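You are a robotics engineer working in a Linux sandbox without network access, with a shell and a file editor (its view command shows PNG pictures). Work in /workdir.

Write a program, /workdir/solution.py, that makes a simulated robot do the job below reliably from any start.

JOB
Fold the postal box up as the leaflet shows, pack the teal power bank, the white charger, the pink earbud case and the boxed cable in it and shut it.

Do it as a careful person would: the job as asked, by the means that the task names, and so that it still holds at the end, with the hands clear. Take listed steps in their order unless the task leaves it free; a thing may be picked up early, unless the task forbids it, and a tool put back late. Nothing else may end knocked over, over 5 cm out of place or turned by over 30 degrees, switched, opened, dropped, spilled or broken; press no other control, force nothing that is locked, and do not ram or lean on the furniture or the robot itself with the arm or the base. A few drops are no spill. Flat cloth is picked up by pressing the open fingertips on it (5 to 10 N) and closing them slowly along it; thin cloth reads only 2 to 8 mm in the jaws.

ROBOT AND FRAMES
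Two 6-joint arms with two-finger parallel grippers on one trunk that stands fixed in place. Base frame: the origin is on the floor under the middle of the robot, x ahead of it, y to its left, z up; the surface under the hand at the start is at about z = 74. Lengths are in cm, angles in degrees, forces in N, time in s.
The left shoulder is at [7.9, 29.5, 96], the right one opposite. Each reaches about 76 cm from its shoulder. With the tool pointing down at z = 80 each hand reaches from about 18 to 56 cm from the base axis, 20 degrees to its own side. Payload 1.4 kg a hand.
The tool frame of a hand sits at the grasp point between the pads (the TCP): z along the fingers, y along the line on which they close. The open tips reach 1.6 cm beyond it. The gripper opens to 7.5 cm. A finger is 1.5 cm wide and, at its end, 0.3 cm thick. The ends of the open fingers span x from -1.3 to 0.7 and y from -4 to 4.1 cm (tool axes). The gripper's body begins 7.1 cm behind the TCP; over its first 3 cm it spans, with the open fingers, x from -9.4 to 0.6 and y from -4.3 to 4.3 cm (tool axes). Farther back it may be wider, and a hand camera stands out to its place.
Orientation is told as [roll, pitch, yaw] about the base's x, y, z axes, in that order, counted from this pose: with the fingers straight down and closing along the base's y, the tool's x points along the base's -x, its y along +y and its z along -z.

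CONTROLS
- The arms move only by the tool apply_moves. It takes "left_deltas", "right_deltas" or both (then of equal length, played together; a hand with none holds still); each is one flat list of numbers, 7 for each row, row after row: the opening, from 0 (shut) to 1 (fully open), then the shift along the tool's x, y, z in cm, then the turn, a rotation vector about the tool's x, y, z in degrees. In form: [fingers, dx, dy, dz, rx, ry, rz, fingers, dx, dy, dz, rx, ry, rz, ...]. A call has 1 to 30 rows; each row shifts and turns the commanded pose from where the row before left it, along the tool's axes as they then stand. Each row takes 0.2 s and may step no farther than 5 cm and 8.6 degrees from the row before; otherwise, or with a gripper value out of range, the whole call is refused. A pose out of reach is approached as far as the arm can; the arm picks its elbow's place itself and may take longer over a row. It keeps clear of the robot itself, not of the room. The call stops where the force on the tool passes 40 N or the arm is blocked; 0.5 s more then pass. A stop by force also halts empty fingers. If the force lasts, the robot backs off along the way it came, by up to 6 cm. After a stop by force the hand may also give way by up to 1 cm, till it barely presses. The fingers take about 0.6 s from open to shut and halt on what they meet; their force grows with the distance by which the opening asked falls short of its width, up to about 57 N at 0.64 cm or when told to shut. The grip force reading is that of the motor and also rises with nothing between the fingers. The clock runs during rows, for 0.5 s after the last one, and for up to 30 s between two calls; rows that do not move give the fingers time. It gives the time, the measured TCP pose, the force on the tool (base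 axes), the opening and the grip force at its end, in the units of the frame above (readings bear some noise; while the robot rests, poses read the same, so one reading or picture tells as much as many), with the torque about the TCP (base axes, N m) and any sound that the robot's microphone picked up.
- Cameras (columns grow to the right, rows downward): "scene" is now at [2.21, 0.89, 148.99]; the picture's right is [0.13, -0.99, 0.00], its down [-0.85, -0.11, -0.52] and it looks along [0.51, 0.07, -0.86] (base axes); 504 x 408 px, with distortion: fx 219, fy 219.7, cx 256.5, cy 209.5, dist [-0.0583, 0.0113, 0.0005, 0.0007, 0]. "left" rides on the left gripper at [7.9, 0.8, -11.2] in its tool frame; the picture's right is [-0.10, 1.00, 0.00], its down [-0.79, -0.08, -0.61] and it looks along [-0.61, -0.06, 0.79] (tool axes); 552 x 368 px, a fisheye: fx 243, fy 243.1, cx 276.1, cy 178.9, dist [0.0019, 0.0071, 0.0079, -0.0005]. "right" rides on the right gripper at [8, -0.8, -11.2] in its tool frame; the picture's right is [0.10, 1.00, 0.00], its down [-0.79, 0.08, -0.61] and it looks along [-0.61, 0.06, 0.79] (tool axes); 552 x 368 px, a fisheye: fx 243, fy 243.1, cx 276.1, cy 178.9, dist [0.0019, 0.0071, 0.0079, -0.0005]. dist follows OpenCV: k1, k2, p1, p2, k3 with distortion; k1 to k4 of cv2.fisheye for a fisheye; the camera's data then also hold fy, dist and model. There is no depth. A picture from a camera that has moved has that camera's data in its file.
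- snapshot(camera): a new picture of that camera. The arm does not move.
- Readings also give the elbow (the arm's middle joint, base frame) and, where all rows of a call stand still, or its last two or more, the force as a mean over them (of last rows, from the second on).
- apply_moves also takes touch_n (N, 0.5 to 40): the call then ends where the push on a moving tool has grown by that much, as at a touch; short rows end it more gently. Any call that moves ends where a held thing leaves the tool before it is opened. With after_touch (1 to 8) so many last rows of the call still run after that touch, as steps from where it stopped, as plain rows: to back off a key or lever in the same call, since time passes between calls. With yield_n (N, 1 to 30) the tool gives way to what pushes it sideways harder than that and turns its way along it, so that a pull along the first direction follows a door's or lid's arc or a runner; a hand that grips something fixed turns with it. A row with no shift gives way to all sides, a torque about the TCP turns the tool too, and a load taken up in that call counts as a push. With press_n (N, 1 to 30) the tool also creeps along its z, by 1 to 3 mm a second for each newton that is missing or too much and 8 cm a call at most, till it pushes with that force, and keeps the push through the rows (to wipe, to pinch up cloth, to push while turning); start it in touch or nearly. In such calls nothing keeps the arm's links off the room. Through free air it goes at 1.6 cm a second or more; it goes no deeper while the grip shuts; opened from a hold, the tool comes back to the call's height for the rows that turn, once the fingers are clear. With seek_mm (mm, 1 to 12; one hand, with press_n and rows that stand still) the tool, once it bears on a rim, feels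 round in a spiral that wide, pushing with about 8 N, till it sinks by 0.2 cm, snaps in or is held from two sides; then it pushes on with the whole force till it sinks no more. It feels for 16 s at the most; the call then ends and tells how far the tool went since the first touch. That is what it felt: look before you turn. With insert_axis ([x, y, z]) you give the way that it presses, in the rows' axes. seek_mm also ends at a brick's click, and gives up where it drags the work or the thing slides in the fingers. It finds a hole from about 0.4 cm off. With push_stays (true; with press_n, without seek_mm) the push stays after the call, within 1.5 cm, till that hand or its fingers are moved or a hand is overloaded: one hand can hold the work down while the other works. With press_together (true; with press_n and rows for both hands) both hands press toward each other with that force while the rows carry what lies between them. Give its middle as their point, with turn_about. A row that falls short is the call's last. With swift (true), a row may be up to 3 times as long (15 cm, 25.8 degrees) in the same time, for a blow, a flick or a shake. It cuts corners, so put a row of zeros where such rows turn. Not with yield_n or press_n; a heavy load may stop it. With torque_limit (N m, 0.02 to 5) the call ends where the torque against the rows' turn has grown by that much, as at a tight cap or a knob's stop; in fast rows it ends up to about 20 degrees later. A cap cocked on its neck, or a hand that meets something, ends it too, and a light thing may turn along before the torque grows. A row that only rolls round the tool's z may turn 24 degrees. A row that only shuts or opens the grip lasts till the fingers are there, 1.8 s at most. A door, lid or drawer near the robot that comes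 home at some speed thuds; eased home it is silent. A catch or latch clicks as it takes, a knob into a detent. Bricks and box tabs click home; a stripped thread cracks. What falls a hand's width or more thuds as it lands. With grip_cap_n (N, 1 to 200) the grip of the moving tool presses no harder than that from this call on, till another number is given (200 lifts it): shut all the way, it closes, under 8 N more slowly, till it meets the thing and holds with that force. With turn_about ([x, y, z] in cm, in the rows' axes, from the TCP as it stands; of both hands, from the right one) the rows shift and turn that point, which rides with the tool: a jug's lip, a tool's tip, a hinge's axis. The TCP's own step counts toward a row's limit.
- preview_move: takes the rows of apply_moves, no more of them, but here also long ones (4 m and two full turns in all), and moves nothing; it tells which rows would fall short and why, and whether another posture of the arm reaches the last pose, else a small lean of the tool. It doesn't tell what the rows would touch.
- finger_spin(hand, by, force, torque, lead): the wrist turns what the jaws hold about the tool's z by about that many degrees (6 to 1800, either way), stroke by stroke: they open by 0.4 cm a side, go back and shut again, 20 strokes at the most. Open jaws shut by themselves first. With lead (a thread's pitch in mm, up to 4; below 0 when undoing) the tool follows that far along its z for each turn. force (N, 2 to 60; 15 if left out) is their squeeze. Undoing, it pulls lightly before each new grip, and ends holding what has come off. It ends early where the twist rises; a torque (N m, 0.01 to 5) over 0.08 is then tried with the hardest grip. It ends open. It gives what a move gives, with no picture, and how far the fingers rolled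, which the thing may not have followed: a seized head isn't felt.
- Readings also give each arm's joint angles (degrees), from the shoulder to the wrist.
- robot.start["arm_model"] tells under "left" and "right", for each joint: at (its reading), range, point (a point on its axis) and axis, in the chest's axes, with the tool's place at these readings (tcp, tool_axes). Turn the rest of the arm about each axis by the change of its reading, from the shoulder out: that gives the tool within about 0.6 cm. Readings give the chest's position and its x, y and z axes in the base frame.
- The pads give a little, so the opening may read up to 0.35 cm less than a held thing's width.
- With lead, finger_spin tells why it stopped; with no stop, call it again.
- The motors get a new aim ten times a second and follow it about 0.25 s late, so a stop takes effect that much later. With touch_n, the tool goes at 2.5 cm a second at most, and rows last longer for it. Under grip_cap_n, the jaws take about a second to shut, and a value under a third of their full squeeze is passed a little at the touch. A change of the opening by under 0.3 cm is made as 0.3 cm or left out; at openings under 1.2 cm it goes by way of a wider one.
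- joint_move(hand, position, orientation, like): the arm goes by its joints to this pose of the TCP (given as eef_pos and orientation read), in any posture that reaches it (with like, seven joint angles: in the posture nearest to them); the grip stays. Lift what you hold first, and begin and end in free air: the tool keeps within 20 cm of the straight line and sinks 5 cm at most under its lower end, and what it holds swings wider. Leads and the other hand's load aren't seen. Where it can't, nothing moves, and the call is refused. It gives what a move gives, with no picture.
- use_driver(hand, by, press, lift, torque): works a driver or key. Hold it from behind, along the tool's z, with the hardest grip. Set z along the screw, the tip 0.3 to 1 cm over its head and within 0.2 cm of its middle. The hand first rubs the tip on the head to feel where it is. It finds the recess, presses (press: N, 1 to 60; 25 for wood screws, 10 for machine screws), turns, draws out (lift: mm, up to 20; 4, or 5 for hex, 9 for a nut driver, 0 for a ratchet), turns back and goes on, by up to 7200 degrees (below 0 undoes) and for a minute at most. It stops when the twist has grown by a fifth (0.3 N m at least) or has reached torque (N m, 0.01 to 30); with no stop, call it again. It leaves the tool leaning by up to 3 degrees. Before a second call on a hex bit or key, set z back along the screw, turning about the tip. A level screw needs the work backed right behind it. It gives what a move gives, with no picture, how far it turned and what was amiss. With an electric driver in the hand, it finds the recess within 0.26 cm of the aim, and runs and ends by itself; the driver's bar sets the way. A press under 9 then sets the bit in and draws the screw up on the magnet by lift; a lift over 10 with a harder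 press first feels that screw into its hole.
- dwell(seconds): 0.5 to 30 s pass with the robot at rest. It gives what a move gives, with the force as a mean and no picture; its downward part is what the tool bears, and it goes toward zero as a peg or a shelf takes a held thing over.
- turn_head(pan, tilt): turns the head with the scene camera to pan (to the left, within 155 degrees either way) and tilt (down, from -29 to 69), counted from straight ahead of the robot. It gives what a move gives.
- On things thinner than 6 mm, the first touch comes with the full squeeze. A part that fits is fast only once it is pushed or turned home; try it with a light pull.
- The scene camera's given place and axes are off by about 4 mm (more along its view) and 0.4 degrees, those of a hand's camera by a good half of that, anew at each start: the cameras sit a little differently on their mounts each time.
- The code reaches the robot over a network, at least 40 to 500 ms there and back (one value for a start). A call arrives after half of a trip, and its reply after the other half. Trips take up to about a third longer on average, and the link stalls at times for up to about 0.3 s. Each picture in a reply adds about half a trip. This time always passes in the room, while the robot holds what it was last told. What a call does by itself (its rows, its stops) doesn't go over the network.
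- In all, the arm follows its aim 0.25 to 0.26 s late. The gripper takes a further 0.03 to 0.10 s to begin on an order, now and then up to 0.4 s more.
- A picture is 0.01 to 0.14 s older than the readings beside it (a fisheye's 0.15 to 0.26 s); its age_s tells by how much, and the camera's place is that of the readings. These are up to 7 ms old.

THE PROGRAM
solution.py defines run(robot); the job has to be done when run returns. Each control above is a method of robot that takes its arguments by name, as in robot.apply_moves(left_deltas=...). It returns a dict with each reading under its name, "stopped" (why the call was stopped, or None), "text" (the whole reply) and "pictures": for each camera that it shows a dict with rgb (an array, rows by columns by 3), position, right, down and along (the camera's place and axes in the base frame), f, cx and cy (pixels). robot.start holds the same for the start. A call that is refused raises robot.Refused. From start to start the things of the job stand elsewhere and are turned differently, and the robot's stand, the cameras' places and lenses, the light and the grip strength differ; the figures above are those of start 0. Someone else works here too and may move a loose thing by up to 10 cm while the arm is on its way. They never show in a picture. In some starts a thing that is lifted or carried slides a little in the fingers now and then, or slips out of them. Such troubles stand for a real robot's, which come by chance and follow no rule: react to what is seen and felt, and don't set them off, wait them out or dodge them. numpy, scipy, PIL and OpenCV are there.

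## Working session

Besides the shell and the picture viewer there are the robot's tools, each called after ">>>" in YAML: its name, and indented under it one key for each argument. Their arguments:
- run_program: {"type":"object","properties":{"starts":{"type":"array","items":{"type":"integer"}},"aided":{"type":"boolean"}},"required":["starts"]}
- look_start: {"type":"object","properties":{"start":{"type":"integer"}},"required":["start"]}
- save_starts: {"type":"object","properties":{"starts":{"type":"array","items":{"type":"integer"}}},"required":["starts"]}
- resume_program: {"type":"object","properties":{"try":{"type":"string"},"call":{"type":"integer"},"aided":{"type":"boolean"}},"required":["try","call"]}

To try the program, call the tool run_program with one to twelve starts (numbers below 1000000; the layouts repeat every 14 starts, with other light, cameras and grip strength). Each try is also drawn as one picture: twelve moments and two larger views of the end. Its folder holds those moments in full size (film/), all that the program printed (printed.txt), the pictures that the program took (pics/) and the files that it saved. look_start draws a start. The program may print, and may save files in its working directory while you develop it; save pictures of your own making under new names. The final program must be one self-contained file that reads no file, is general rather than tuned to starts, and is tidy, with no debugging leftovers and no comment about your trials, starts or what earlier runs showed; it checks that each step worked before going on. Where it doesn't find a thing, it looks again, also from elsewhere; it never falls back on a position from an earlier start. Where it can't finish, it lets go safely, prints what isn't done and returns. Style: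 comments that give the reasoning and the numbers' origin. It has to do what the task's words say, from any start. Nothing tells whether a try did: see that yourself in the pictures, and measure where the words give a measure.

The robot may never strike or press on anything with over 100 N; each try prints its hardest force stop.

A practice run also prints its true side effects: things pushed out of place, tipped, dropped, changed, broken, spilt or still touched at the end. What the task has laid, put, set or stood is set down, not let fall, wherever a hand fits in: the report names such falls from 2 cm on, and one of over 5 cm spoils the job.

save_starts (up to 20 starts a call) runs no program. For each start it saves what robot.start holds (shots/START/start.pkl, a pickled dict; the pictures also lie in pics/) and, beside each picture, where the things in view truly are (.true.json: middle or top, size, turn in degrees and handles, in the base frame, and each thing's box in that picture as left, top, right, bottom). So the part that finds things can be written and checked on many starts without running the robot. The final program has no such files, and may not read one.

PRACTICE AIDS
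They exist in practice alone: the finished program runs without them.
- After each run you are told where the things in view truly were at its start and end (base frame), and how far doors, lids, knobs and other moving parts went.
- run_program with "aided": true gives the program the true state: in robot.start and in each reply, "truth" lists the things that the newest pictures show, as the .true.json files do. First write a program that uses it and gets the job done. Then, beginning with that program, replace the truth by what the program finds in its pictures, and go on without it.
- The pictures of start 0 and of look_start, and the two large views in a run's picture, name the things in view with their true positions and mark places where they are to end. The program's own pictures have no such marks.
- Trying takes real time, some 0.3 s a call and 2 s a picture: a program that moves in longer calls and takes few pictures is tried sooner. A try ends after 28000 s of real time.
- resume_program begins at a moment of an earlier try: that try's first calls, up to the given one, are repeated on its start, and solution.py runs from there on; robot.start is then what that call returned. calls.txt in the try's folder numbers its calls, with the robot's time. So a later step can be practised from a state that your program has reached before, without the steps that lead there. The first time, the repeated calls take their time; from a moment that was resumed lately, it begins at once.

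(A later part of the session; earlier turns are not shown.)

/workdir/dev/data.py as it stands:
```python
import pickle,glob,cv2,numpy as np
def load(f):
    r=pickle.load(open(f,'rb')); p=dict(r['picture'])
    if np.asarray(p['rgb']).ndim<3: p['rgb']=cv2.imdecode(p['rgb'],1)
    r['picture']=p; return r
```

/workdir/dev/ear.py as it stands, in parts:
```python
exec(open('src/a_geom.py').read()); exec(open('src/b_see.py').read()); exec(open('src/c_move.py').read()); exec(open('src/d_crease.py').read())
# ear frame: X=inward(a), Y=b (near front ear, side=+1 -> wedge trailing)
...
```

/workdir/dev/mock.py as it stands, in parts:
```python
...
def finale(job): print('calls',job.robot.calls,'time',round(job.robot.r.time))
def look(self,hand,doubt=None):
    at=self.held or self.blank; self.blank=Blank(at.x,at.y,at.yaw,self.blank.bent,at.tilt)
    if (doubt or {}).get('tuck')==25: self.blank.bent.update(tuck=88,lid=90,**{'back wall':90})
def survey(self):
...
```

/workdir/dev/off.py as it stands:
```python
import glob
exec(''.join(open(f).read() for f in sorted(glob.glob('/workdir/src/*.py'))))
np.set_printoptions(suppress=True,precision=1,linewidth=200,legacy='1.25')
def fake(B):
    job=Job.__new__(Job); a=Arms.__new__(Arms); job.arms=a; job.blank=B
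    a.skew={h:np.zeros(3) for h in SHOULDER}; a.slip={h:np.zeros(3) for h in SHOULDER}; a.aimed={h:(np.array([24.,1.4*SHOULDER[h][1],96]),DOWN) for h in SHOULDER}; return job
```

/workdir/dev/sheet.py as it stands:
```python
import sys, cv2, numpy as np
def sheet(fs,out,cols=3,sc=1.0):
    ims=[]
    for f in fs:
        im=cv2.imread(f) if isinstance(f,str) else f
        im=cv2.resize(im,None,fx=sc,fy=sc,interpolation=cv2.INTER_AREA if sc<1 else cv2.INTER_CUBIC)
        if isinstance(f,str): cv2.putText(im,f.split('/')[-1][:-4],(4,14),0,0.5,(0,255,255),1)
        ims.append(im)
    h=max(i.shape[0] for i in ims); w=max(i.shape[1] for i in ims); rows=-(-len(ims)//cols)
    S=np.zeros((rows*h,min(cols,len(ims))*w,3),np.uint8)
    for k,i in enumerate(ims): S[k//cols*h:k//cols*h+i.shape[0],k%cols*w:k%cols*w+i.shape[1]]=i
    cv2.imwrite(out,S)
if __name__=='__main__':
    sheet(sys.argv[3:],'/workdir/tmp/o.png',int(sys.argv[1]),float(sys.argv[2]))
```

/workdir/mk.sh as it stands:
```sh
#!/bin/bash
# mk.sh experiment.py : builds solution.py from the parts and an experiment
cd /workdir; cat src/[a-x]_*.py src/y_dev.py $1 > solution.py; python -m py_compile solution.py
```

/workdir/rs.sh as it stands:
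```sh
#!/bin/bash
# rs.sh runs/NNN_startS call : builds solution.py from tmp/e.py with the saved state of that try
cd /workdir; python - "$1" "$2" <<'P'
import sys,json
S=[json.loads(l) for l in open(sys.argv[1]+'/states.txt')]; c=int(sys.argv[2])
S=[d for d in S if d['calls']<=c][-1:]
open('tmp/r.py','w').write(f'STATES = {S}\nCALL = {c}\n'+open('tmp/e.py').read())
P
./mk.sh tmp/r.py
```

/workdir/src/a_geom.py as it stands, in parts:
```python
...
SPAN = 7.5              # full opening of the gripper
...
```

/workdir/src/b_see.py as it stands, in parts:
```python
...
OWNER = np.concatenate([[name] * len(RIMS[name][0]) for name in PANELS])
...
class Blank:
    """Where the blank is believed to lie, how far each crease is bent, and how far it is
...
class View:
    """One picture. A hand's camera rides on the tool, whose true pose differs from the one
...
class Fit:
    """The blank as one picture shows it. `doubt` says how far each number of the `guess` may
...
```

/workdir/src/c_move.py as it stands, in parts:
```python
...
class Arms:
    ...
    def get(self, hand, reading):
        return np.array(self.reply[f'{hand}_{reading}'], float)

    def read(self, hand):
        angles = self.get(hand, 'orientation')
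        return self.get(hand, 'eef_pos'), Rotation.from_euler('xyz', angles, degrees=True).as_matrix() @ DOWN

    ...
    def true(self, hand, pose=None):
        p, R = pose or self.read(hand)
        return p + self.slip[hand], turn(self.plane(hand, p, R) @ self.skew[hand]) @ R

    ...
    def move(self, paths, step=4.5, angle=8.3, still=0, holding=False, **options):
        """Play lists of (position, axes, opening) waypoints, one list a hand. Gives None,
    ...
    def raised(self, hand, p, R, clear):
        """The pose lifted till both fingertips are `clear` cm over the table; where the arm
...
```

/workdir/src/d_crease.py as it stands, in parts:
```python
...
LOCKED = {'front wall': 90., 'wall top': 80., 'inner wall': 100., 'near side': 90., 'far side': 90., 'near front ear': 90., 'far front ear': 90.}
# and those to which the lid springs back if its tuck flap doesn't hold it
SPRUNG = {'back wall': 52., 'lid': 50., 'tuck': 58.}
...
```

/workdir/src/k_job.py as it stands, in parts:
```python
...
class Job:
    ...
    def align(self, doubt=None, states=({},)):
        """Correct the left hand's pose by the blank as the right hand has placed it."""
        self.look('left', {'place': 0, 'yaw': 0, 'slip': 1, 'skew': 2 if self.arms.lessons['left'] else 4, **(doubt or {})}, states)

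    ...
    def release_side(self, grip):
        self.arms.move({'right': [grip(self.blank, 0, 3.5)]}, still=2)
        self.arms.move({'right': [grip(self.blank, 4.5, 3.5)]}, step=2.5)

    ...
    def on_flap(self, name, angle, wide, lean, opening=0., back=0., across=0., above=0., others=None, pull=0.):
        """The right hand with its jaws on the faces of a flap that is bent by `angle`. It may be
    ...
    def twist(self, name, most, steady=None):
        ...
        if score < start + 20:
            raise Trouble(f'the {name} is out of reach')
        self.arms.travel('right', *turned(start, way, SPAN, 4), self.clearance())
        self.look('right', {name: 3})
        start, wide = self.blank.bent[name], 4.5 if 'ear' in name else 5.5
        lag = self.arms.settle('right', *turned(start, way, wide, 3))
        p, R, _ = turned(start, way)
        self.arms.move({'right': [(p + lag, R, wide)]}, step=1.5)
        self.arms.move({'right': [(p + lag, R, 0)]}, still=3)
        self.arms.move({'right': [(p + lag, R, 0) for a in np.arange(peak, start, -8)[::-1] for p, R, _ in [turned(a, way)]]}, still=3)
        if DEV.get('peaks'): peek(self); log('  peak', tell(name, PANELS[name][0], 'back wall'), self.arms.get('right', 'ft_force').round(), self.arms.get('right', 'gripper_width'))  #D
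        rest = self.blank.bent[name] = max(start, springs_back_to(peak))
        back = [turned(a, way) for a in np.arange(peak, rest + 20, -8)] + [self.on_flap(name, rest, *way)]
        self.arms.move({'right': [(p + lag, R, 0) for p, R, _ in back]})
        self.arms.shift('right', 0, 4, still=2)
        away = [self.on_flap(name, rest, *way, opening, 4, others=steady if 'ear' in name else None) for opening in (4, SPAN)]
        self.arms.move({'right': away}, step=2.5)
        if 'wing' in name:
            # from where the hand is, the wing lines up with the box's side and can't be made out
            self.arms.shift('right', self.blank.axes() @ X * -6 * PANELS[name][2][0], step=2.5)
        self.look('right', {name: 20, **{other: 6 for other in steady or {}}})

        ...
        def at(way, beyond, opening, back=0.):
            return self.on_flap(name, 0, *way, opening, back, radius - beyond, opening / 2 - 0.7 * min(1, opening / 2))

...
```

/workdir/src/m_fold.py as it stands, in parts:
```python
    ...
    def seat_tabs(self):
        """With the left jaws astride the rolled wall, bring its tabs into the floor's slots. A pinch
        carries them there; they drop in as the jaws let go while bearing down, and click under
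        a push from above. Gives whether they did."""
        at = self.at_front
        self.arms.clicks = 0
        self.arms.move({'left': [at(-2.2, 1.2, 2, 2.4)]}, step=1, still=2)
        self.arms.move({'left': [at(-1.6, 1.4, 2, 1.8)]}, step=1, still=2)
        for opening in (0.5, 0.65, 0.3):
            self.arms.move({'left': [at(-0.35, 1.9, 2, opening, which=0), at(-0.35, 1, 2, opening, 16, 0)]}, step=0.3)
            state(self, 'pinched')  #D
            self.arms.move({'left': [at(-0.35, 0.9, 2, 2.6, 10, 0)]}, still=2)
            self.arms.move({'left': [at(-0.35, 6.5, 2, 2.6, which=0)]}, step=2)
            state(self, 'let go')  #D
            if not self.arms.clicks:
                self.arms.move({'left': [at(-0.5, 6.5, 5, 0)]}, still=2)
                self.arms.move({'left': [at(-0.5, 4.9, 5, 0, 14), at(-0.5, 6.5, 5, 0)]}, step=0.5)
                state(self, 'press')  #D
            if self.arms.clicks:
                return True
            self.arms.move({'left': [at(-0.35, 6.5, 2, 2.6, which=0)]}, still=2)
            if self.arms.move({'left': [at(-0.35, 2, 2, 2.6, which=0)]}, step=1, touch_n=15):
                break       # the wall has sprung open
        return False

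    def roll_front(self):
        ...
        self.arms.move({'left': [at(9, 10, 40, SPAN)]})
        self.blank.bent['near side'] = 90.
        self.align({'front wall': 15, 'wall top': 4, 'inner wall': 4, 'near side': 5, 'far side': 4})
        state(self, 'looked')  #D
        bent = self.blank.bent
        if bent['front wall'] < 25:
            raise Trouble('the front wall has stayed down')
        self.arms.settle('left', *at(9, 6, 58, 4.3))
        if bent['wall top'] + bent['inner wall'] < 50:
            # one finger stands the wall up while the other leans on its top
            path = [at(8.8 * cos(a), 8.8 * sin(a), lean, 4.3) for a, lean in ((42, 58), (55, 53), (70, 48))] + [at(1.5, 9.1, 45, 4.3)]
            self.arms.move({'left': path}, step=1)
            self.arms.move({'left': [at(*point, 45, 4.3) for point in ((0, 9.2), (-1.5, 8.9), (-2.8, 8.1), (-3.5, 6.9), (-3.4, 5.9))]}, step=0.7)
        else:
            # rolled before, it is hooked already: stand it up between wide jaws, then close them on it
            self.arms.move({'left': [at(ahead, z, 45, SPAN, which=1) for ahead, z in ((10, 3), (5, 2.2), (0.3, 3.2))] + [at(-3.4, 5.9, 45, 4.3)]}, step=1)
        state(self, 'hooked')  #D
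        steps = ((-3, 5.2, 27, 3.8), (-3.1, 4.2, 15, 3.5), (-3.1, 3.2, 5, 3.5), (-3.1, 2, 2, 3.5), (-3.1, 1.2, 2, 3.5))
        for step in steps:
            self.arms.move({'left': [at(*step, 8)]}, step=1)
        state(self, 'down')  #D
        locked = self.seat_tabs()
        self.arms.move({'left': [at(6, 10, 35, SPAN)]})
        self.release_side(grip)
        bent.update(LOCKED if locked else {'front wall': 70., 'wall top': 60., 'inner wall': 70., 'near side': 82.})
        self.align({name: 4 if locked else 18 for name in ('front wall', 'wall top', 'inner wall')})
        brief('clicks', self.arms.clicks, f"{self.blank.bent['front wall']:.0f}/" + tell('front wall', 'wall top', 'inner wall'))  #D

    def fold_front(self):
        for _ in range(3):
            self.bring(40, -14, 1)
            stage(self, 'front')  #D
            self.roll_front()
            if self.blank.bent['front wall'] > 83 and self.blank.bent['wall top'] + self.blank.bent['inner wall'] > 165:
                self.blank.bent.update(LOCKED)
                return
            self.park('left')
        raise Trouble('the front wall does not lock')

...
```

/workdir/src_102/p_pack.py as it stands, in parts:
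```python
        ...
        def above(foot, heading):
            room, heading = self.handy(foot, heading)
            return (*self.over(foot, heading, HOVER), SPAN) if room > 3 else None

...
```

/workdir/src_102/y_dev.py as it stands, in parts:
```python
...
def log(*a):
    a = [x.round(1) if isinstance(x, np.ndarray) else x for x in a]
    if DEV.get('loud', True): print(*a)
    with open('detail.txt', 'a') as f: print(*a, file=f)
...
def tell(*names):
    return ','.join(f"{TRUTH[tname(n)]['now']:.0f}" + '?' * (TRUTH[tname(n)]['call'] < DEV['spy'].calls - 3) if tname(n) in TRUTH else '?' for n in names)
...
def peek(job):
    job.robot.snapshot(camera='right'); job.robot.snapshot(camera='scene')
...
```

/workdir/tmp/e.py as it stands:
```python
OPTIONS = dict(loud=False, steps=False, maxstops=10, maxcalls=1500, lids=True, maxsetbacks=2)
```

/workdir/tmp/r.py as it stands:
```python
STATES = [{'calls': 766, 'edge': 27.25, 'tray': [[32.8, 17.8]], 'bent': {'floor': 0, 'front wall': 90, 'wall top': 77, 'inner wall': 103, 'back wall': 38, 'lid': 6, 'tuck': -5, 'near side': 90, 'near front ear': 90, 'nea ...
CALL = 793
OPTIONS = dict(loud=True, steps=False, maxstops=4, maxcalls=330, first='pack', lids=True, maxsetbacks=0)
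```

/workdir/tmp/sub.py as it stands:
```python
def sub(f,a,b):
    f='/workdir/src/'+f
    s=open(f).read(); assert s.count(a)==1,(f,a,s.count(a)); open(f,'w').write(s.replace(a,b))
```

```bash
cd /workdir; cat > tmp/t5.py <<'E'
exec(open('/workdir/dev/off.py').read()); exec(open('/workdir/dev/data.py').read())
import sys,time
OPEN={'near side':80.,'far side':78.}
ST=[LOCKED,{**OPEN,'front wall':44.,'wall top':45.,'inner wall':60.},{**OPEN,'front wall':44.,'wall top':30.,'inner wall':0.},{**OPEN,'front wall':10.,'wall top':65.,'inner wall':100.}]
for f in sorted(glob.glob('runs/10[12]_start*/v*.pkl')):
    r=pickle.load(open(f,'rb'))
    if 'roll_front' not in r['who'] or not r['doubt'].get('inner wall') or r['doubt'].get('front wall')==15: continue
    r=load(f); g=r['guess']; s=r['start']
    v=View(r['picture'],[],r['limbs'],r['tool'],r['opening'],s[4:7],s[7:10],r['mount'])
    t=r['truth']; out=f[5:-4]+' true '+','.join(f"{t.get(n,-99):.0f}" for n in ('front wall','wall top','inner wall','far side'))
    fits=[]
    for st in ST:
        doubt={**r['doubt'],'front wall':6,'wall top':7,'inner wall':7,'near side':4,'far side':4}
        F=Fit(v,Blank(g['x'],g['y'],g['yaw'],{**g['bent'],**st}),doubt); fits.append(F)
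    for F in fits: out+=f" |{'*' if F.score==max(x.score for x in fits) else ' '}{F.score:.0f} {F.share:.2f} "+','.join(f"{F.blank.bent[n]:.0f}" for n in ('front wall','wall top','inner wall'))
    print(out,flush=True)
E
time python tmp/t5.py
```

```text
102_start1/v041 true 10,78,91,62 | 246 0.66 95,77,101 | 264 0.72 8,44,60 | 261 0.64 16,35,2 |*285 0.77 8,68,97
102_start1/v043 true 10,78,91,62 | 233 0.63 93,85,116 | 266 0.77 11,75,64 | 265 0.70 12,38,4 |*290 0.83 9,67,97
102_start1/v048 true 10,76,89,56 | 240 0.65 99,80,100 | 263 0.76 13,69,64 | 262 0.71 15,35,3 |*286 0.80 10,65,94
102_start1/v054 true 10,76,88,55 | 248 0.63 102,78,101 | 274 0.77 12,72,68 | 272 0.70 16,35,3 |*292 0.78 12,64,93
102_start10/v059 true 50,58,2,78 | 217 0.77 90,87,102 | 221 0.79 43,37,36 |*229 0.85 51,54,6 | 203 0.73 24,50,95
102_start10/v061 true 50,58,2,78 | 219 0.67 90,80,100 | 234 0.81 42,7,61 |*240 0.83 51,55,5 | 212 0.68 15,55,98
102_start10/v063 true 38,26,50,75 | 230 0.61 99,81,100 |*252 0.83 38,32,50 | 247 0.82 38,61,5 | 219 0.69 9,40,102
102_start10/v065 true 38,26,50,75 | 210 0.67 93,80,100 |*236 0.84 39,35,52 | 235 0.89 38,70,4 | 210 0.70 10,58,99
102_start10/v067 true 39,12,59,76 | 236 0.60 95,79,100 | 257 0.79 37,21,57 |*261 0.85 37,31,43 | 230 0.69 13,32,101
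102_start10/v072 true 39,12,59,76 | 212 0.69 90,80,100 |*236 0.86 39,30,55 | 234 0.86 47,45,7 | 204 0.70 33,21,100
102_start10/v074 true 38,5,67,77 | 236 0.58 95,79,100 | 265 0.79 37,23,56 |*271 0.85 38,31,43 | 249 0.82 40,-15,96
102_start10/v079 true 40,6,67,76 | 231 0.70 89,92,102 |*249 0.83 39,26,56 | 245 0.84 39,60,6 | 221 0.69 35,37,98
102_start10/v081 true 41,8,72,78 | 269 0.59 89,80,100 |*308 0.85 39,32,52 | 304 0.86 40,34,48 | 265 0.62 34,31,98
102_start10/v086 true 41,8,72,78 | 180 0.57 90,80,100 | 206 0.77 40,31,56 |*206 0.78 45,44,7 | 178 0.67 38,21,95
102_start10/v088 true 41,6,71,79 | 253 0.55 90,80,100 |*288 0.78 39,25,55 | 280 0.76 39,31,45 | 270 0.77 41,-13,95
102_start10/v095 true 42,6,71,78 | 192 0.72 84,80,100 |*195 0.81 40,26,55 | 191 0.82 40,62,6 | 177 0.68 36,57,94
102_start10/v097 true 49,18,83,78 | 224 0.75 88,90,101 |*241 0.78 46,45,57 | 231 0.77 54,30,0 | 219 0.73 32,63,84
102_start10/v099 true 49,18,83,78 | 219 0.79 88,90,102 |*233 0.82 44,45,55 | 226 0.78 54,33,2 | 216 0.77 40,55,88
102_start10/v101 true 41,5,66,79 | 213 0.55 92,80,100 |*244 0.82 38,30,49 | 242 0.82 38,35,39 | 211 0.62 31,48,98
102_start10/v103 true 41,5,66,79 | 210 0.67 89,82,100 |*231 0.82 40,27,55 | 229 0.80 48,44,8 | 203 0.65 10,60,101
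102_start10/v105 true 40,1,66,79 | 219 0.62 101,79,100 | 243 0.79 39,22,54 |*246 0.83 51,39,7 | 214 0.66 30,31,100
102_start11/v055 true 39,50,61,80 | 242 0.70 89,82,99 |*258 0.72 40,49,60 | 233 0.70 39,59,5 | 226 0.63 17,51,97
102_start11/v058 true 40,48,59,77 | 202 0.56 87,80,100 |*236 0.78 41,45,56 | 219 0.75 41,62,4 | 204 0.63 18,60,99
102_start11/v060 true 43,52,57,-99 | 231 0.66 85,91,101 |*245 0.71 38,41,62 | 234 0.66 57,30,-1 | 239 0.69 40,60,85
102_start11/v063 true 43,49,57,78 | 213 0.69 64,80,100 |*237 0.78 47,44,55 | 232 0.78 54,31,1 | 221 0.73 41,64,100
102_start11/v065 true 90,78,100,-99 |*248 0.87 89,92,100 | 228 0.72 52,45,59 | 217 0.79 44,31,0 | 220 0.74 42,60,98
102_start11/v070 true 90,79,100,89 |*235 0.85 89,92,101 | 217 0.76 43,47,64 | 215 0.77 51,34,4 | 212 0.76 14,61,94
102_start11/v072 true 90,80,99,89 |*254 0.88 89,94,98 | 226 0.74 43,45,62 | 228 0.77 75,31,1 | 221 0.75 21,59,95
102_start13/v067 true 9,60,108,59 | 247 0.64 98,77,101 | 264 0.72 19,35,97 | 262 0.61 22,31,1 |*285 0.78 5,55,106
102_start13/v069 true 9,60,108,59 | 222 0.62 92,89,112 | 249 0.71 10,45,61 | 244 0.62 23,31,1 |*272 0.78 5,57,104
102_start13/v074 true 10,60,106,56 | 216 0.61 94,86,104 | 243 0.71 9,45,61 | 240 0.65 14,35,4 |*265 0.74 9,61,99
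102_start3/v039 true 44,57,2,76 | 212 0.74 86,82,99 | 212 0.74 47,21,54 |*219 0.82 48,53,5 | 188 0.64 13,52,95
102_start3/v041 true 44,57,2,76 | 214 0.68 92,80,100 | 225 0.77 42,22,55 |*232 0.84 42,61,5 | 204 0.68 15,41,103
102_start3/v043 true 36,23,50,76 | 238 0.62 87,80,100 | 262 0.79 33,39,61 |*269 0.87 35,36,37 | 235 0.68 17,26,101
102_start3/v045 true 36,23,50,76 | 216 0.63 94,79,100 | 245 0.86 37,34,53 |*246 0.91 39,62,5 | 219 0.71 17,54,100
102_start3/v047 true 34,10,61,75 | 238 0.61 90,80,100 | 260 0.72 37,44,69 |*273 0.89 33,59,8 | 248 0.76 22,24,93
102_start3/v053 true 35,10,61,75 | 235 0.68 89,80,100 |*260 0.86 35,32,59 | 259 0.91 36,62,5 | 231 0.75 27,14,94
102_start3/v055 true 4,34,123,51 | 258 0.62 104,82,100 | 282 0.77 -3,50,71 | 272 0.66 19,35,2 |*296 0.79 -4,57,96
102_start3/v057 true 4,34,123,51 | 252 0.61 105,82,100 | 281 0.79 -1,49,69 | 272 0.68 17,37,3 |*297 0.82 -4,58,96
102_start3/v062 true 5,34,120,48 | 252 0.66 90,112,102 | 285 0.78 3,47,65 | 275 0.70 9,42,5 |*299 0.81 -0,57,92
102_start4/v036 true 90,81,98,89 |*248 0.86 89,87,102 | 225 0.73 52,45,60 | 222 0.76 74,33,2 | 219 0.75 16,60,95
102_start7/v050 true 90,80,99,89 |*234 0.83 89,90,103 | 211 0.73 43,45,62 | 214 0.77 76,31,0 | 207 0.74 15,60,95
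102_start8/v053 true 42,11,1,65 | 201 0.52 93,81,100 | 220 0.58 50,50,63 |*237 0.72 43,21,-9 | 215 0.62 35,66,101
102_start8/v056 true 42,11,1,65 | 192 0.53 88,81,100 | 214 0.62 38,45,62 |*234 0.74 43,23,-10 | 217 0.66 35,63,99
102_start8/v058 true 47,17,1,64 | 214 0.67 84,88,100 | 220 0.62 43,47,61 |*233 0.73 43,29,-2 | 215 0.69 40,43,96
102_start8/v060 true 47,17,1,64 | 214 0.68 80,80,100 | 220 0.68 39,41,61 |*237 0.80 45,27,-3 | 207 0.68 17,62,104
102_start8/v062 true 50,45,62,79 | 223 0.73 78,81,100 |*239 0.78 51,45,58 | 222 0.77 51,34,4 | 212 0.73 41,46,100
102_start8/v066 true 50,45,62,79 | 232 0.76 86,88,100 |*235 0.76 42,37,55 | 228 0.73 51,36,5 | 214 0.69 21,53,98
102_start8/v068 true 49,44,64,80 | 232 0.77 79,81,100 |*245 0.79 51,45,59 | 225 0.77 51,34,3 | 212 0.72 19,62,99
102_start8/v070 true 49,44,64,80 | 227 0.75 88,89,100 |*237 0.79 42,36,56 | 230 0.77 51,36,5 | 213 0.70 19,55,98
102_start8/v072 true 28,38,55,76 | 230 0.55 85,80,100 |*267 0.81 29,42,54 | 260 0.84 28,81,4 | 240 0.63 16,55,97
102_start8/v075 true 28,38,55,76 | 252 0.60 88,80,100 |*295 0.89 31,42,55 | 284 0.90 29,81,4 | 265 0.69 21,60,103
102_start8/v077 true 48,13,76,76 | 214 0.70 78,83,99 |*224 0.77 45,41,50 | 220 0.76 52,33,3 | 202 0.68 23,64,96
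102_start9/v055 true 46,50,59,81 |*221 0.74 80,82,99 | 216 0.72 40,33,58 | 211 0.73 49,37,6 | 198 0.65 13,59,99
102_start9/v057 true 46,50,59,81 |*217 0.80 79,82,99 | 213 0.77 41,36,57 | 207 0.76 50,39,6 | 192 0.68 13,62,103
102_start9/v059 true 90,80,99,89 |*231 0.83 89,91,101 | 207 0.72 41,45,61 | 198 0.75 44,31,0 | 203 0.75 15,61,94
102_start9/v061 true 90,80,99,89 |*234 0.84 89,90,103 | 215 0.77 43,48,82 | 209 0.76 52,26,-4 | 209 0.78 25,57,94
102_start9/v063 true 90,81,98,89 |*255 0.93 90,68,101 | 222 0.78 42,47,83 | 214 0.79 46,30,-0 | 214 0.78 32,52,95
102_start9/v067 true 90,81,98,89 |*227 0.85 89,90,103 | 210 0.77 52,40,52 | 207 0.80 52,44,8 | 203 0.80 10,65,98
102_start9/v069 true 90,80,99,89 |*257 0.93 90,64,101 | 222 0.80 38,46,85 | 215 0.77 45,30,-0 | 212 0.75 27,55,95
102_start9/v072 true 90,80,99,89 |*241 0.90 89,80,100 | 217 0.79 44,47,80 | 210 0.80 53,45,8 | 209 0.76 14,62,96
102_start9/v074 true 90,81,98,89 |*235 0.85 89,91,103 | 214 0.77 43,47,82 | 206 0.78 46,30,-0 | 205 0.74 15,62,95
102_start9/v076 true 90,81,98,89 |*240 0.90 89,80,100 | 216 0.80 45,47,80 | 210 0.81 53,25,-5 | 208 0.78 21,60,94
102_start9/v078 true 90,81,98,89 |*260 0.94 90,60,102 | 229 0.78 45,48,79 | 217 0.78 39,34,3 | 218 0.79 35,50,96
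102_start9/v083 true 90,81,98,89 |*231 0.89 89,80,100 | 205 0.79 46,48,81 | 198 0.78 53,45,7 | 199 0.76 16,62,95
102_start9/v085 true 90,81,98,89 |*261 0.94 90,60,102 | 230 0.78 44,49,78 | 216 0.78 45,30,-0 | 217 0.78 35,49,96
102_start9/v088 true 90,81,98,89 |*238 0.90 89,80,100 | 215 0.81 44,47,80 | 209 0.80 52,42,8 | 206 0.79 22,58,93
102_start9/v090 true 90,80,99,89 |*255 0.90 89,79,100 | 225 0.77 43,47,80 | 214 0.78 45,30,0 | 213 0.75 16,60,96
102_start9/v092 true 90,80,99,89 |*238 0.90 89,80,100 | 215 0.77 52,53,76 | 204 0.76 52,33,3 | 207 0.78 17,62,94
102_start9/v094 true 90,81,98,89 |*256 0.90 90,71,101 | 226 0.79 42,46,83 | 216 0.79 45,30,0 | 213 0.74 16,61,96
real	2m41.825s
user	2m41.191s
sys	0m0.254s
```

```bash
cd /workdir; cat > tmp/ed.py <<'E'
exec(open('tmp/sub.py').read())
sub('d_crease.py', """# and those to which the lid springs back""", """# those to which it springs back if it isn't locked: rolled, half rolled, or pressed flat
UNLOCKED = [{'front wall': front, 'wall top': top, 'inner wall': inner, 'near side': 81., 'far side': 79.}
            for front, top, inner in ((44., 48., 60.), (44., 30., 10.), (10., 65., 100.))]
# and those to which the lid springs back""")
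sub('m_fold.py', """        locked = self.seat_tabs()
        self.arms.move({'left': [at(6, 10, 35, SPAN)]})
        self.release_side(grip)
        bent.update(LOCKED if locked else {'front wall': 70., 'wall top': 60., 'inner wall': 70., 'near side': 82.})
        self.align({name: 4 if locked else 18 for name in ('front wall', 'wall top', 'inner wall')})
""", """        self.seat_tabs()
        self.arms.move({'left': [at(0, 9, 8, SPAN, which=0)]})
        self.release_side(grip)
        self.align({'front wall': 5, 'wall top': 7, 'inner wall': 7, 'near side': 4, 'far side': 4}, [LOCKED, *UNLOCKED])
        self.arms.move({'left': [at(7, 10, 30, SPAN)]})
""")
sub('m_fold.py', "bent['wall top'] + bent['inner wall'] < 50:", "bent['wall top'] + bent['inner wall'] < 88:")
sub('m_fold.py', "if self.blank.bent['front wall'] > 83 and self.blank.bent['wall top'] + self.blank.bent['inner wall'] > 165:", "if self.blank.bent['front wall'] > 85 and self.blank.bent['inner wall'] > 85:")
sub('m_fold.py', """        a push from above. Gives whether they did.\"\"\"""", """        a push from above.\"\"\"""")
sub('m_fold.py', """            if self.arms.clicks:
                return True
""", """            if self.arms.clicks:
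                return
""")
sub('m_fold.py', """                break       # the wall has sprung open
        return False
""", """                return      # the wall has sprung open
""")
sub('k_job.py', """        self.arms.move({'right': [(p + lag, R, 0)]}, still=3)
        self.arms.move({'right': [(p + lag, R, 0) for a in""", """        if DEV.get('peaks') and 'wing' in name: peek(self); self.robot.snapshot(camera='left'); log('  in', self.robot.calls, self.arms.true('right')[0] - p, self.arms.get('right', 'ft_force').round(), tell('back wall', 'lid', 'tuck'))  #D
        self.arms.move({'right': [(p + lag, R, 0)]}, still=3)
        log('  closed', self.arms.get('right', 'gripper_width'))  #D
        if DEV.get('peaks') and 'wing' in name: peek(self); self.robot.snapshot(camera='left')  #D
        self.arms.move({'right': [(p + lag, R, 0) for a in""")
sub('k_job.py', """        away = [self.on_flap(name, rest, *way, opening, 4, others=steady if 'ear' in name else None) for opening in (4, SPAN)]
        self.arms.move({'right': away}, step=2.5)
""", """        away = self.arms.raised('right', *self.on_flap(name, rest, *way, back=4, others=steady if 'ear' in name else None)[:2], 0)
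        self.arms.move({'right': [(*away, 4), (*away, SPAN)]}, step=2.5)
""")
E
python tmp/ed.py; sed -i "s/def look(self,hand,doubt=None):/def look(self,hand,doubt=None,states=({},)):/; s/    if (doubt or {}).get('tuck')==25/    self.blank.bent.update(states[0])\n    if (doubt or {}).get('tuck')==25/" dev/mock.py; M=8 python dev/mock.py 27 20 2>&1 | tail -30;  M=8 python dev/mock.py 32 12 2>&1 | tail -30
```

```text
79/? 79/? p 53/?,? 88/?,? 53/?,? 88/?,? p clicks 9 90/?,?,? 53/? 88/? 53/? 88/? 35,7/?,? 103/? 103/? 53/? boxe in pink in whit in teal hook teal in ajar 0,88/?,?,? calls 283 time 578
The box is folded, packed and shut.
far side right take_side:1120<place (7, 'gap')
far side right take_side:1121<place (7, 'gap')
far side right place:1132<bring (7, 'gap')
far back ear left take_front:1383<present (8, 'gap')
far back ear left take_front:1384<present (8, 'gap')
far back ear left carry:1410<present (8, 'gap')
near back ear right park:1055<present (5, 'gap')
back right raise_back:1461<fold_back (7, 'ease')
back right look_at_lid:1477<raise_back (7, 'ease')
far wing right twist:1198<fold_in (7, 'ease')
near wing right twist:1198<fold_in (8, 'ease')
tuck right park:1055<present (7, 'ease')
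79/? 79/? p 53/?,? 88/?,? 53/?,? 88/?,? p clicks 9 90/?,?,? 53/? 88/? 53/? 88/? 35,7/?,? 103/? 103/? 53/? boxe in pink in whit in teal hook teal in ajar 0,88/?,?,? calls 298 time 599
The box is folded, packed and shut.
far back ear left take_front:1383<present (8, 'gap')
far back ear left take_front:1384<present (8, 'gap')
far back ear left carry:1410<present (8, 'gap')
near back ear right park:1055<present (5, 'gap')
back right raise_back:1461<fold_back (7, 'ease')
back right look_at_lid:1477<raise_back (7, 'ease')
far wing right twist:1198<fold_in (7, 'ease')
tuck right park:1055<present (7, 'ease')
```

```bash
cd /workdir; echo "OPTIONS = dict(loud=True, maxstops=4, maxcalls=70, peaks=True, maxsetbacks=0, first='fold_lid_flaps', last='fold_lid_flaps', cheat=False)" > tmp/e.py; ./rs.sh runs/102_start4 536
```

```text
(no output)
```

>>> resume_program:
  try: "102_start4"
  call: 536
  aided: true

```text
start 4: the program ran to its end; ended at 1020 s after 70 calls; force stops 0; side effects: return box front is still touched; return box inner is still touched; picture: runs/103_start4/film.png
truly, at the start (base frame, cm): postal box middle [44.1, -13.5, 74.1], turned 174.0 degrees; teal power bank middle [61.0, 15.6, 75.7], turned 169.0 degrees; postal box inside top [44.1, -13.7, 74.3], turned 174.0 degrees; white charger middle [53.1, 17.0, 75.7], turned 169.0 degrees; pink earbud case middle [45.9, 18.5, 75.7], turned 169.0 degrees; boxed cable middle [38.0, 20.1, 75.6], turned 169.0 degrees; postal box right side middle [32.6, -12.3, 74.1], turned to 0.0 degrees (shut 90.0, open 0.0); postal box right front ear middle [33.8, -1.1, 74.1], turned to -0.0 degrees (shut 90.0, open 0.0); postal box right back ear middle [31.5, -23.3, 74.1], turned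 to 0.0 degrees (shut 90.0, open 0.0); postal box front wall middle [45.3, -2.5, 74.1], turned to -0.0 degrees (shut 90.0, open 0.0); postal box wall top middle [45.5, 0.2, 74.1], turned to -0.0 degrees (shut 90.0, open 0.0); work tray middle [49.5, 18.2, 74.3], turned 169.0 degrees; postal box inner wall middle [45.8, 2.9, 74.1], turned to 0.0 degrees (shut 90.0, open 0.0); postal box back wall middle [42.9, -24.6, 74.1], turned to -0.0 degrees (shut 90.0, open 0.0); postal box left side middle [55.6, -14.7, 74.1], turned to 0.0 degrees (shut 90.0, open 0.0); postal box left front ear middle [56.8, -3.6, 74.1], turned to -0.0 degrees (shut 90.0, open 0.0)
truly, at the end (base frame, cm): postal box middle [39.5, -4.8, 76.7], turned 134.0 degrees; teal power bank middle [61.0, 15.6, 75.7], turned 169.0 degrees; postal box inside top [39.4, -4.8, 76.9], turned 134.0 degrees; white charger middle [53.1, 17.0, 75.7], turned 169.0 degrees; pink earbud case middle [45.9, 18.5, 75.7], turned 169.0 degrees; boxed cable middle [38.0, 20.1, 75.6], turned 169.0 degrees; postal box inner wall middle [45.5, 1.1, 76.8], turned to 99.4 degrees (shut 90.0, open 0.0); postal box front wall middle [45.9, 1.5, 76.4], turned to 89.6 degrees (shut 90.0, open 0.0); postal box wall top middle [46.2, 1.8, 78.9], turned to 81.1 degrees (shut 90.0, open 0.0); postal box right front ear middle [41.3, 5.8, 76.5], turned to 89.6 degrees (shut 90.0, open 0.0); postal box right lid wing middle [21.8, -7.3, 91.0], turned to 1.4 degrees (shut 90.0, open 0.0); postal box right side middle [33.6, 2.3, 79.0], turned to 89.9 degrees (shut 90.0, open 0.0); postal box left side middle [46.4, -10.8, 79.0], turned to 89.4 degrees (shut 90.0, open 0.0); postal box lid flap middle [26.0, -18.0, 99.7], turned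 to -3.1 degrees (shut 90.0, open 0.0); postal box lid middle [29.2, -14.8, 90.7], turned to 6.6 degrees (shut 90.0, open 0.0); work tray middle [49.5, 18.2, 74.3], turned 169.0 degrees
truly, parts that move: postal box right side turns from 90 (shut) to 0 (open) degrees: 0 at the start, 0 to 135.4 on the way, 89.9 at the end; postal box right front ear turns from 90 (shut) to 0 (open) degrees: -0 at the start, -2.1 to 116.7 on the way, 89.6 at the end; postal box right back ear turns from 90 (shut) to 0 (open) degrees: 0 at the start, -2.1 to 170.5 on the way, 91 at the end; postal box front wall turns from 90 (shut) to 0 (open) degrees: -0 at the start, -0.9 to 90.5 on the way, 89.6 at the end; postal box wall top turns from 90 (shut) to 0 (open) degrees: -0 at the start, -0.3 to 97.9 on the way, 81.1 at the end; postal box inner wall turns from 90 (shut) to 0 (open) degrees: 0 at the start, 0 to 107.5 on the way, 99.4 at the end; postal box back wall turns from 90 (shut) to 0 (open) degrees: -0 at the start, -1.4 to 0.6 on the way, -0.6 at the end; postal box left side turns from 90 (shut) to 0 (open) degrees: 0 at the start, 0 to 136.5 on the way, 89.4 at the end
== far wing call 539
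== near wing call 539
near wing 0 to 178 (1, 18) 4
  v1 r c542 0.75 at 38.6,-4.9,-46 t19 err[-0.5  0.1  0. ] [-3.3  1.6  0.1] [ 0.1 -0.1 -0.1]
  in 547 [ 0.3 -0.1  0.2] [-1.  0.  0.] 39,7,-3
  closed 0.0
  peak 0,7,37 [0. 1. 1.] 0.0
  v2 r c560 0.82 at 39.0,-4.7,-46 t18 err[-0.   0.3  0. ] [-0.7  1.9  0. ] [ 0.1 -0.1  0.1] near wing 1/0
near wing 1 to 178 (1, 18) 4
  v3 r c563 0.77 at 38.7,-4.7,-46 t18 err[-0.3  0.3 -0.1] [-2.9  1.5 -0.1] [ 0.1 -0.1 -0. ]
  in 568 [-0.1 -0.4  0.2] [-4. -0.  4.] 38,8,-3
  closed 0.0
  peak 1,6,40 [-0. -0. -1.] 0.0
  v4 r c581 0.81 at 39.2,-4.8,-46 t17 err[0.  0.2 0.1] [-0.8  1.9 -0. ] [ 0.1 -0.1  0.2] lid 1/6 near wing 1/1
near wing 1 to 178 (1, 18) 4
  v5 r c584 0.78 at 38.8,-5.0,-46 t19 err[-0.4  0.   0. ] [-3.   1.5 -0.1] [ 0.1 -0.1 -0.1] lid 1/6
  in 589 [-0.1 -0.2  0.3] [-3.  0.  5.] 40,8,-3
  closed 0.0
  peak 2,7,40 [ 1. -1. -0.] 0.0
  v6 r c602 0.82 at 39.3,-4.9,-46 t17 err[0.1 0.2 0.1] [-0.9  1.8 -0. ] [ 0.1 -0.2  0.2] lid 1/7 near wing 1/2
near wing 1 to 178 (1, 18) 4
  v7 r c605 0.80 at 38.8,-5.0,-46 t19 err[-0.4  0.1 -0.1] [-3.5  1.4  0. ] [ 0.1 -0.1 -0.1]
```

```bash
cd /workdir; ls runs/103_start4/pics | grep png | tr '\n' ' '; cd runs/103_start4/pics; ls | grep png | sed -n '5,10p' > /tmp/l; python /workdir/dev/sheet.py 3 1 $(cat /tmp/l)
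```

```text
593_right.png 594_scene.png 595_left.png 596_right.png 599_right.png 602_right.png 603_scene.png 604_left.png 606_right.png 607_scene.png 608_left.png 610_right.png 611_scene.png 617_right.png 620_right.png 623_right.png 624_scene.png 625_left.png 627_right.png 628_scene.png 629_left.png 631_right.png 632_scene.png 638_right.png 641_right.png 644_right.png 645_scene.png 646_left.png 648_right.png 649_scene.png 650_left.png 652_right.png 653_scene.png 659_right.png 662_right.png 
```

View /workdir/tmp/o.png

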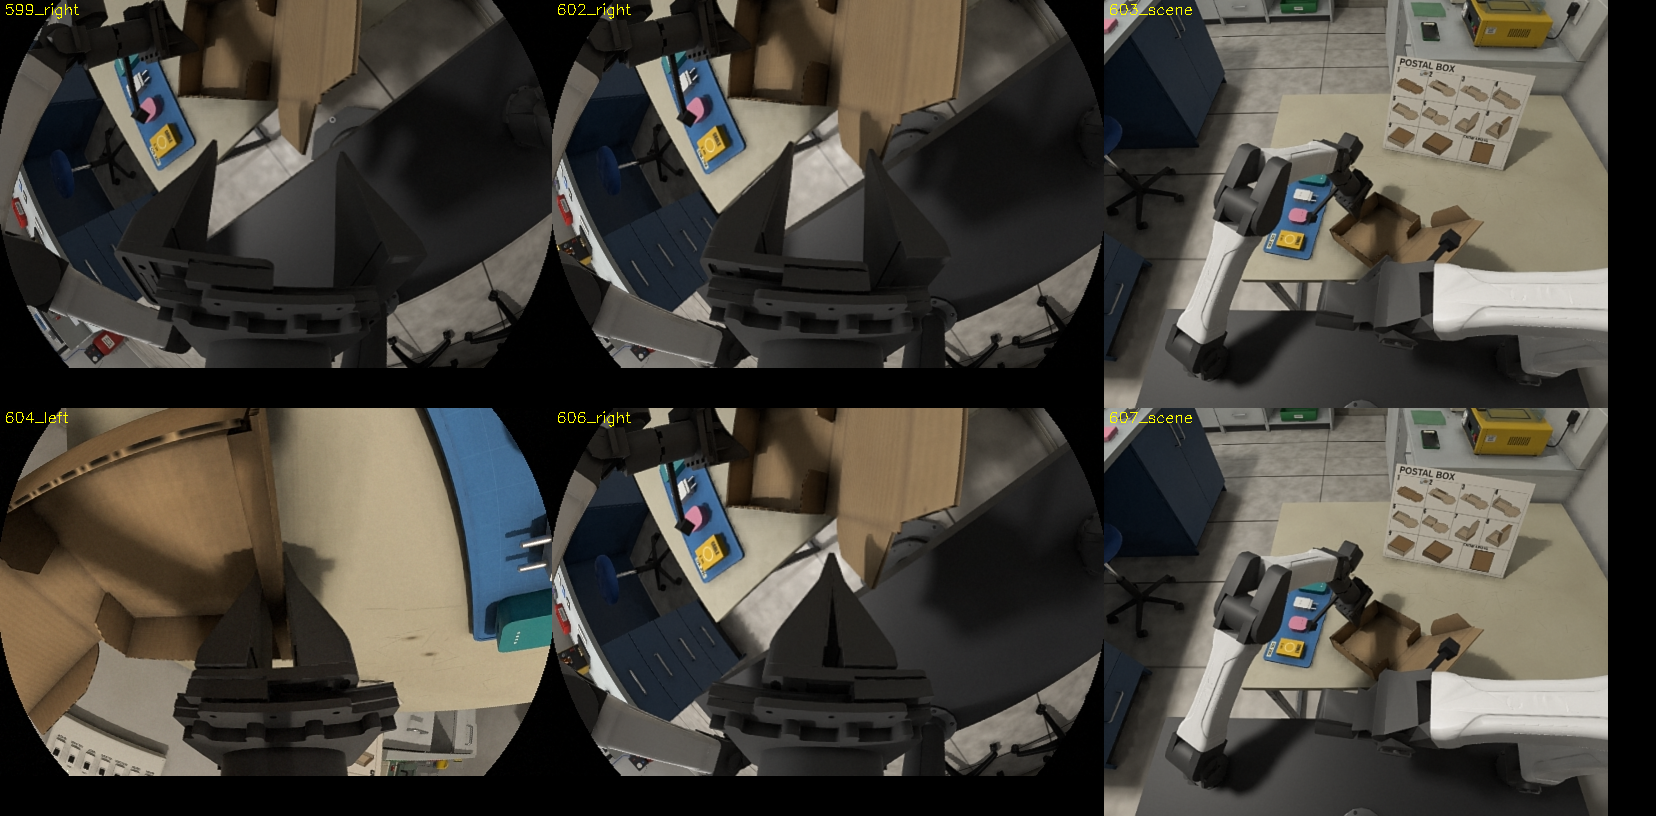

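```bash
cd /workdir; grep -n "' in name" src/*.py | cut -c1-170; grep -h "closed" runs/10*/detail.txt | sort | uniq -c; sed -n '/def twist/,/def hem/p' src/k_job.py
```

```text
src/k_job.py:203:            share = 1 if 'ear' in name else np.clip((angle - start) / 40, 0, 1)
src/k_job.py:206:            return self.on_flap(name, angle, *way, opening, back, others=others, pull=0.8 * share * ('wing' in name))
src/k_job.py:222:        start, wide = self.blank.bent[name], 4.5 if 'ear' in name else 5.5
src/k_job.py:226:        if DEV.get('peaks') and 'wing' in name: peek(self); self.robot.snapshot(camera='left'); log('  in', self.robot.calls, self.arms.true('right')[0] 
src/k_job.py:229:        if DEV.get('peaks') and 'wing' in name: peek(self); self.robot.snapshot(camera='left')  #D
src/k_job.py:236:        away = self.arms.raised('right', *self.on_flap(name, rest, *way, back=4, others=steady if 'ear' in name else None)[:2], 0)
src/k_job.py:238:        if 'wing' in name:
src/m_fold.py:199:            brief(f"{self.blank.bent[name]:.0f}/{tell(name, *[PANELS[name][0]] * ('front' in name))}")  #D
src/y_dev.py:15:    log(f'== {name} call {job.robot.calls}'); brief(f"\n[{''.join(w[0] for w in name.split()) if ' ' in name else name}@{job.robot.calls}]")
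      3   closed 0.0
    def twist(self, name, most, steady=None):
        """Pinch a flap and turn it about its crease by `most` degrees, or as far as the wrist goes.
        `steady` names angles to which other creases are taken meanwhile."""
        def turned(angle, way, opening=0., back=0.):
            # a leaning side wall is drawn upright as the jaws close, which is easier on the wrist
            share = 1 if 'ear' in name else np.clip((angle - start) / 40, 0, 1)
            others = {n: share * a + (1 - share) * self.blank.bent[n] for n, a in (steady or {}).items()}
            # the lid would buckle at its two hinges if it weren't kept taut
            return self.on_flap(name, angle, *way, opening, back, others=others, pull=0.8 * share * ('wing' in name))

        def range_of(way):
            angles = np.linspace(start, most, 14)
            room = np.minimum.accumulate([self.arms.room('right', *turned(start, way, back=4))]
                                         + [self.arms.room('right', *turned(a, way)) for a in angles])[1:]
            return max(zip(angles + np.minimum(room, 12) / 3 - 1000 * (room < 4), angles)) + (way,)

        start = self.blank.bent[name]
        score, peak, way = max(map(range_of, PINCHES[name][3]))
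        log(name, f'{start:.0f} to {peak:.0f}', way, round(score - peak))  #D
        if DEV.get('dry'): return round(peak), way, round(3 * (score - peak))  #D
        if score < start + 20:
            raise Trouble(f'the {name} is out of reach')
        self.arms.travel('right', *turned(start, way, SPAN, 4), self.clearance())
        self.look('right', {name: 3})
        start, wide = self.blank.bent[name], 4.5 if 'ear' in name else 5.5
        lag = self.arms.settle('right', *turned(start, way, wide, 3))
        p, R, _ = turned(start, way)
        self.arms.move({'right': [(p + lag, R, wide)]}, step=1.5)
        if DEV.get('peaks') and 'wing' in name: peek(self); self.robot.snapshot(camera='left'); log('  in', self.robot.calls, self.arms.true('right')[0] - p, self.arms.get('right', 'ft_force').round(), tell('back wall', 'lid', 'tuck'))  #D
        self.arms.move({'right': [(p + lag, R, 0)]}, still=3)
        log('  closed', self.arms.get('right', 'gripper_width'))  #D
        if DEV.get('peaks') and 'wing' in name: peek(self); self.robot.snapshot(camera='left')  #D
        self.arms.move({'right': [(p + lag, R, 0) for a in np.arange(peak, start, -8)[::-1] for p, R, _ in [turned(a, way)]]}, still=3)
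        if DEV.get('peaks'): peek(self); log('  peak', tell(name, PANELS[name][0], 'back wall'), self.arms.get('right', 'ft_force').round(), self.arms.get('right', 'gripper_width'))  #D
        rest = self.blank.bent[name] = max(start, springs_back_to(peak))
        back = [turned(a, way) for a in np.arange(peak, rest + 20, -8)] + [self.on_flap(name, rest, *way)]
        self.arms.move({'right': [(p + lag, R, 0) for p, R, _ in back]})
        self.arms.shift('right', 0, 4, still=2)
        away = self.arms.raised('right', *self.on_flap(name, rest, *way, back=4, others=steady if 'ear' in name else None)[:2], 0)
        self.arms.move({'right': [(*away, 4), (*away, SPAN)]}, step=2.5)
        if 'wing' in name:
            # from where the hand is, the wing lines up with the box's side and can't be made out
            self.arms.shift('right', self.blank.axes() @ X * -6 * PANELS[name][2][0], step=2.5)
        self.look('right', {name: 20, **{other: 6 for other in steady or {}}})

    def hem(self, name, gap):
```

```bash
cd /workdir; cat > tmp/ed.py <<'E'
exec(open('tmp/sub.py').read())
sub('k_job.py', "share = 1 if 'ear' in name else", "share = 1 if ear else")
sub('k_job.py', "        start = self.blank.bent[name]\n        score, peak, way", "        start, ear = self.blank.bent[name], name.endswith(' ear')\n        score, peak, way")
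sub('k_job.py', "4.5 if 'ear' in name else 5.5", "4.5 if ear else 5.5")
sub('k_job.py', "others=steady if 'ear' in name else None", "others=steady if ear else None")
sub('k_job.py', """        if DEV.get('peaks') and 'wing' in name: peek(self); self.robot.snapshot(camera='left'); log('  in', self.robot.calls, self.arms.true('right')[0] - p, self.arms.get('right', 'ft_force').round(), tell('back wall', 'lid', 'tuck'))  #D
""", "")
sub('k_job.py', """        if DEV.get('peaks') and 'wing' in name: peek(self); self.robot.snapshot(camera='left')  #D
""", "")
E
python tmp/ed.py
cat > dev/rv.py <<'E'
# rv.py FILTER every : refits recorded views from their recorded guesses; VAR picks a source variant
import os,sys,glob
src=''.join(open(f).read() for f in sorted(glob.glob('/workdir/src/*.py')))
if os.environ.get('VAR'): exec(open(os.environ['VAR']).read())
exec(src); exec(open('/workdir/dev/data.py').read()); np.set_printoptions(suppress=True,precision=1,linewidth=200,legacy='1.25')
pat,flt,every=sys.argv[1],sys.argv[2],int(sys.argv[3]); E=[];k=0;S=[]
for f in sorted(glob.glob(pat)):
    r=pickle.load(open(f,'rb'))
    if r['cam']=='scene' or not eval(flt): continue
    k+=1
    if k%every: continue
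    r=load(f); g=r['guess']; s=r['start']; t=r['truth']
    v=View(r['picture'],[],r['limbs'],r['tool'],r['opening'],s[4:7],s[7:10],r['mount'])
    F=Fit(v,Blank(g['x'],g['y'],g['yaw'],g['bent'],g['tilt']),r['doubt']); S.append(F.share)
    for n in r['doubt']:
        if r['doubt'][n]>7 and n in t:
            E.append(F.blank.bent[n]-t[n])
            if abs(E[-1])>6: print(f[9:-4],n,f"{F.blank.bent[n]:.0f}/{t[n]:.0f} was {r['blank']['bent'][n]:.0f};",end=' ')
print(); print(len(E),'median',np.median(E).round(1),'mean abs',np.mean(np.abs(E)).round(1),'share',np.mean(S).round(3))
E
cat > tmp/var1.py <<'E'
a="[abs(blank.bent[name]) < 12 for name in OWNER[keep]]"; assert a in src
src=src.replace(a,"[abs(blank.bent[name]) < 45 for name in OWNER[keep]]")
a="16 * groove * (groove < 0.2) * inside,"; assert a in src
src=src.replace(a,"np.maximum(16 * groove * (groove < 0.2), 4 * abs(light[0] - light[2])) * inside,")
E
F="r['who'][1]=='inspect' and max(r['doubt'].get('near side',0),r['doubt'].get('far side',0))>7"
time (python dev/rv.py 'runs/102_*/v*.pkl' "$F" 3 > tmp/a.txt & VAR=tmp/var1.py python dev/rv.py 'runs/102_*/v*.pkl' "$F" 3 > tmp/b.txt; wait); cat tmp/a.txt tmp/b.txt
```

```text
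start1/v023 far side 37/19 was 37; start10/v020 near side 5/26 was 1; start10/v041 far side 35/22 was 32; start11/v024 near side 18/28 was 12; start13/v015 near side 13/29 was 16; start13/v018 near side -1/29 was -1; start13/v021 near side 13/29 was 16; start13/v024 near side -9/29 was -7; start13/v027 near side 13/29 was 20; start13/v030 near side 20/29 was -8; start13/v049 far side 15/23 was 19; start3/v005 near side 16/10 was 16; start3/v022 far side 38/28 was 39; start6/v024 near side 111/53 was 97; start7/v016 near side -5/26 was -5; start7/v022 near side -7/25 was -8; start8/v014 near side -6/30 was -3; start8/v020 near side -7/30 was -5; start9/v025 near side 13/28 was 13; start9/v040 far side 20/36 was 30; 
99 median -1.3 mean abs 6.0 share 0.846
start1/v013 near side 45/38 was 40; start1/v023 far side 10/19 was 37; start10/v041 far side 34/22 was 32; start11/v024 near side 20/28 was 12; start13/v027 near side 18/29 was 20; start13/v049 far side 29/23 was 19; start3/v005 near side 16/10 was 16; start3/v022 far side 39/28 was 39; start4/v019 far side 24/31 was 27; start6/v016 near side 24/15 was 17; start6/v024 near side -56/53 was 97; start7/v013 near side 15/26 was 21; start7/v019 near side 15/26 was 22; start8/v017 near side 22/30 was 24; start9/v007 near side 5/12 was 8; start9/v013 near side 6/12 was 8; start9/v022 near side 8/14 was 9; start9/v025 near side 12/28 was 13; start9/v040 far side 44/36 was 30; 
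99 median -0.7 mean abs 4.3 share 0.87
real	1m22.378s
user	2m42.262s
sys	0m0.456s
```

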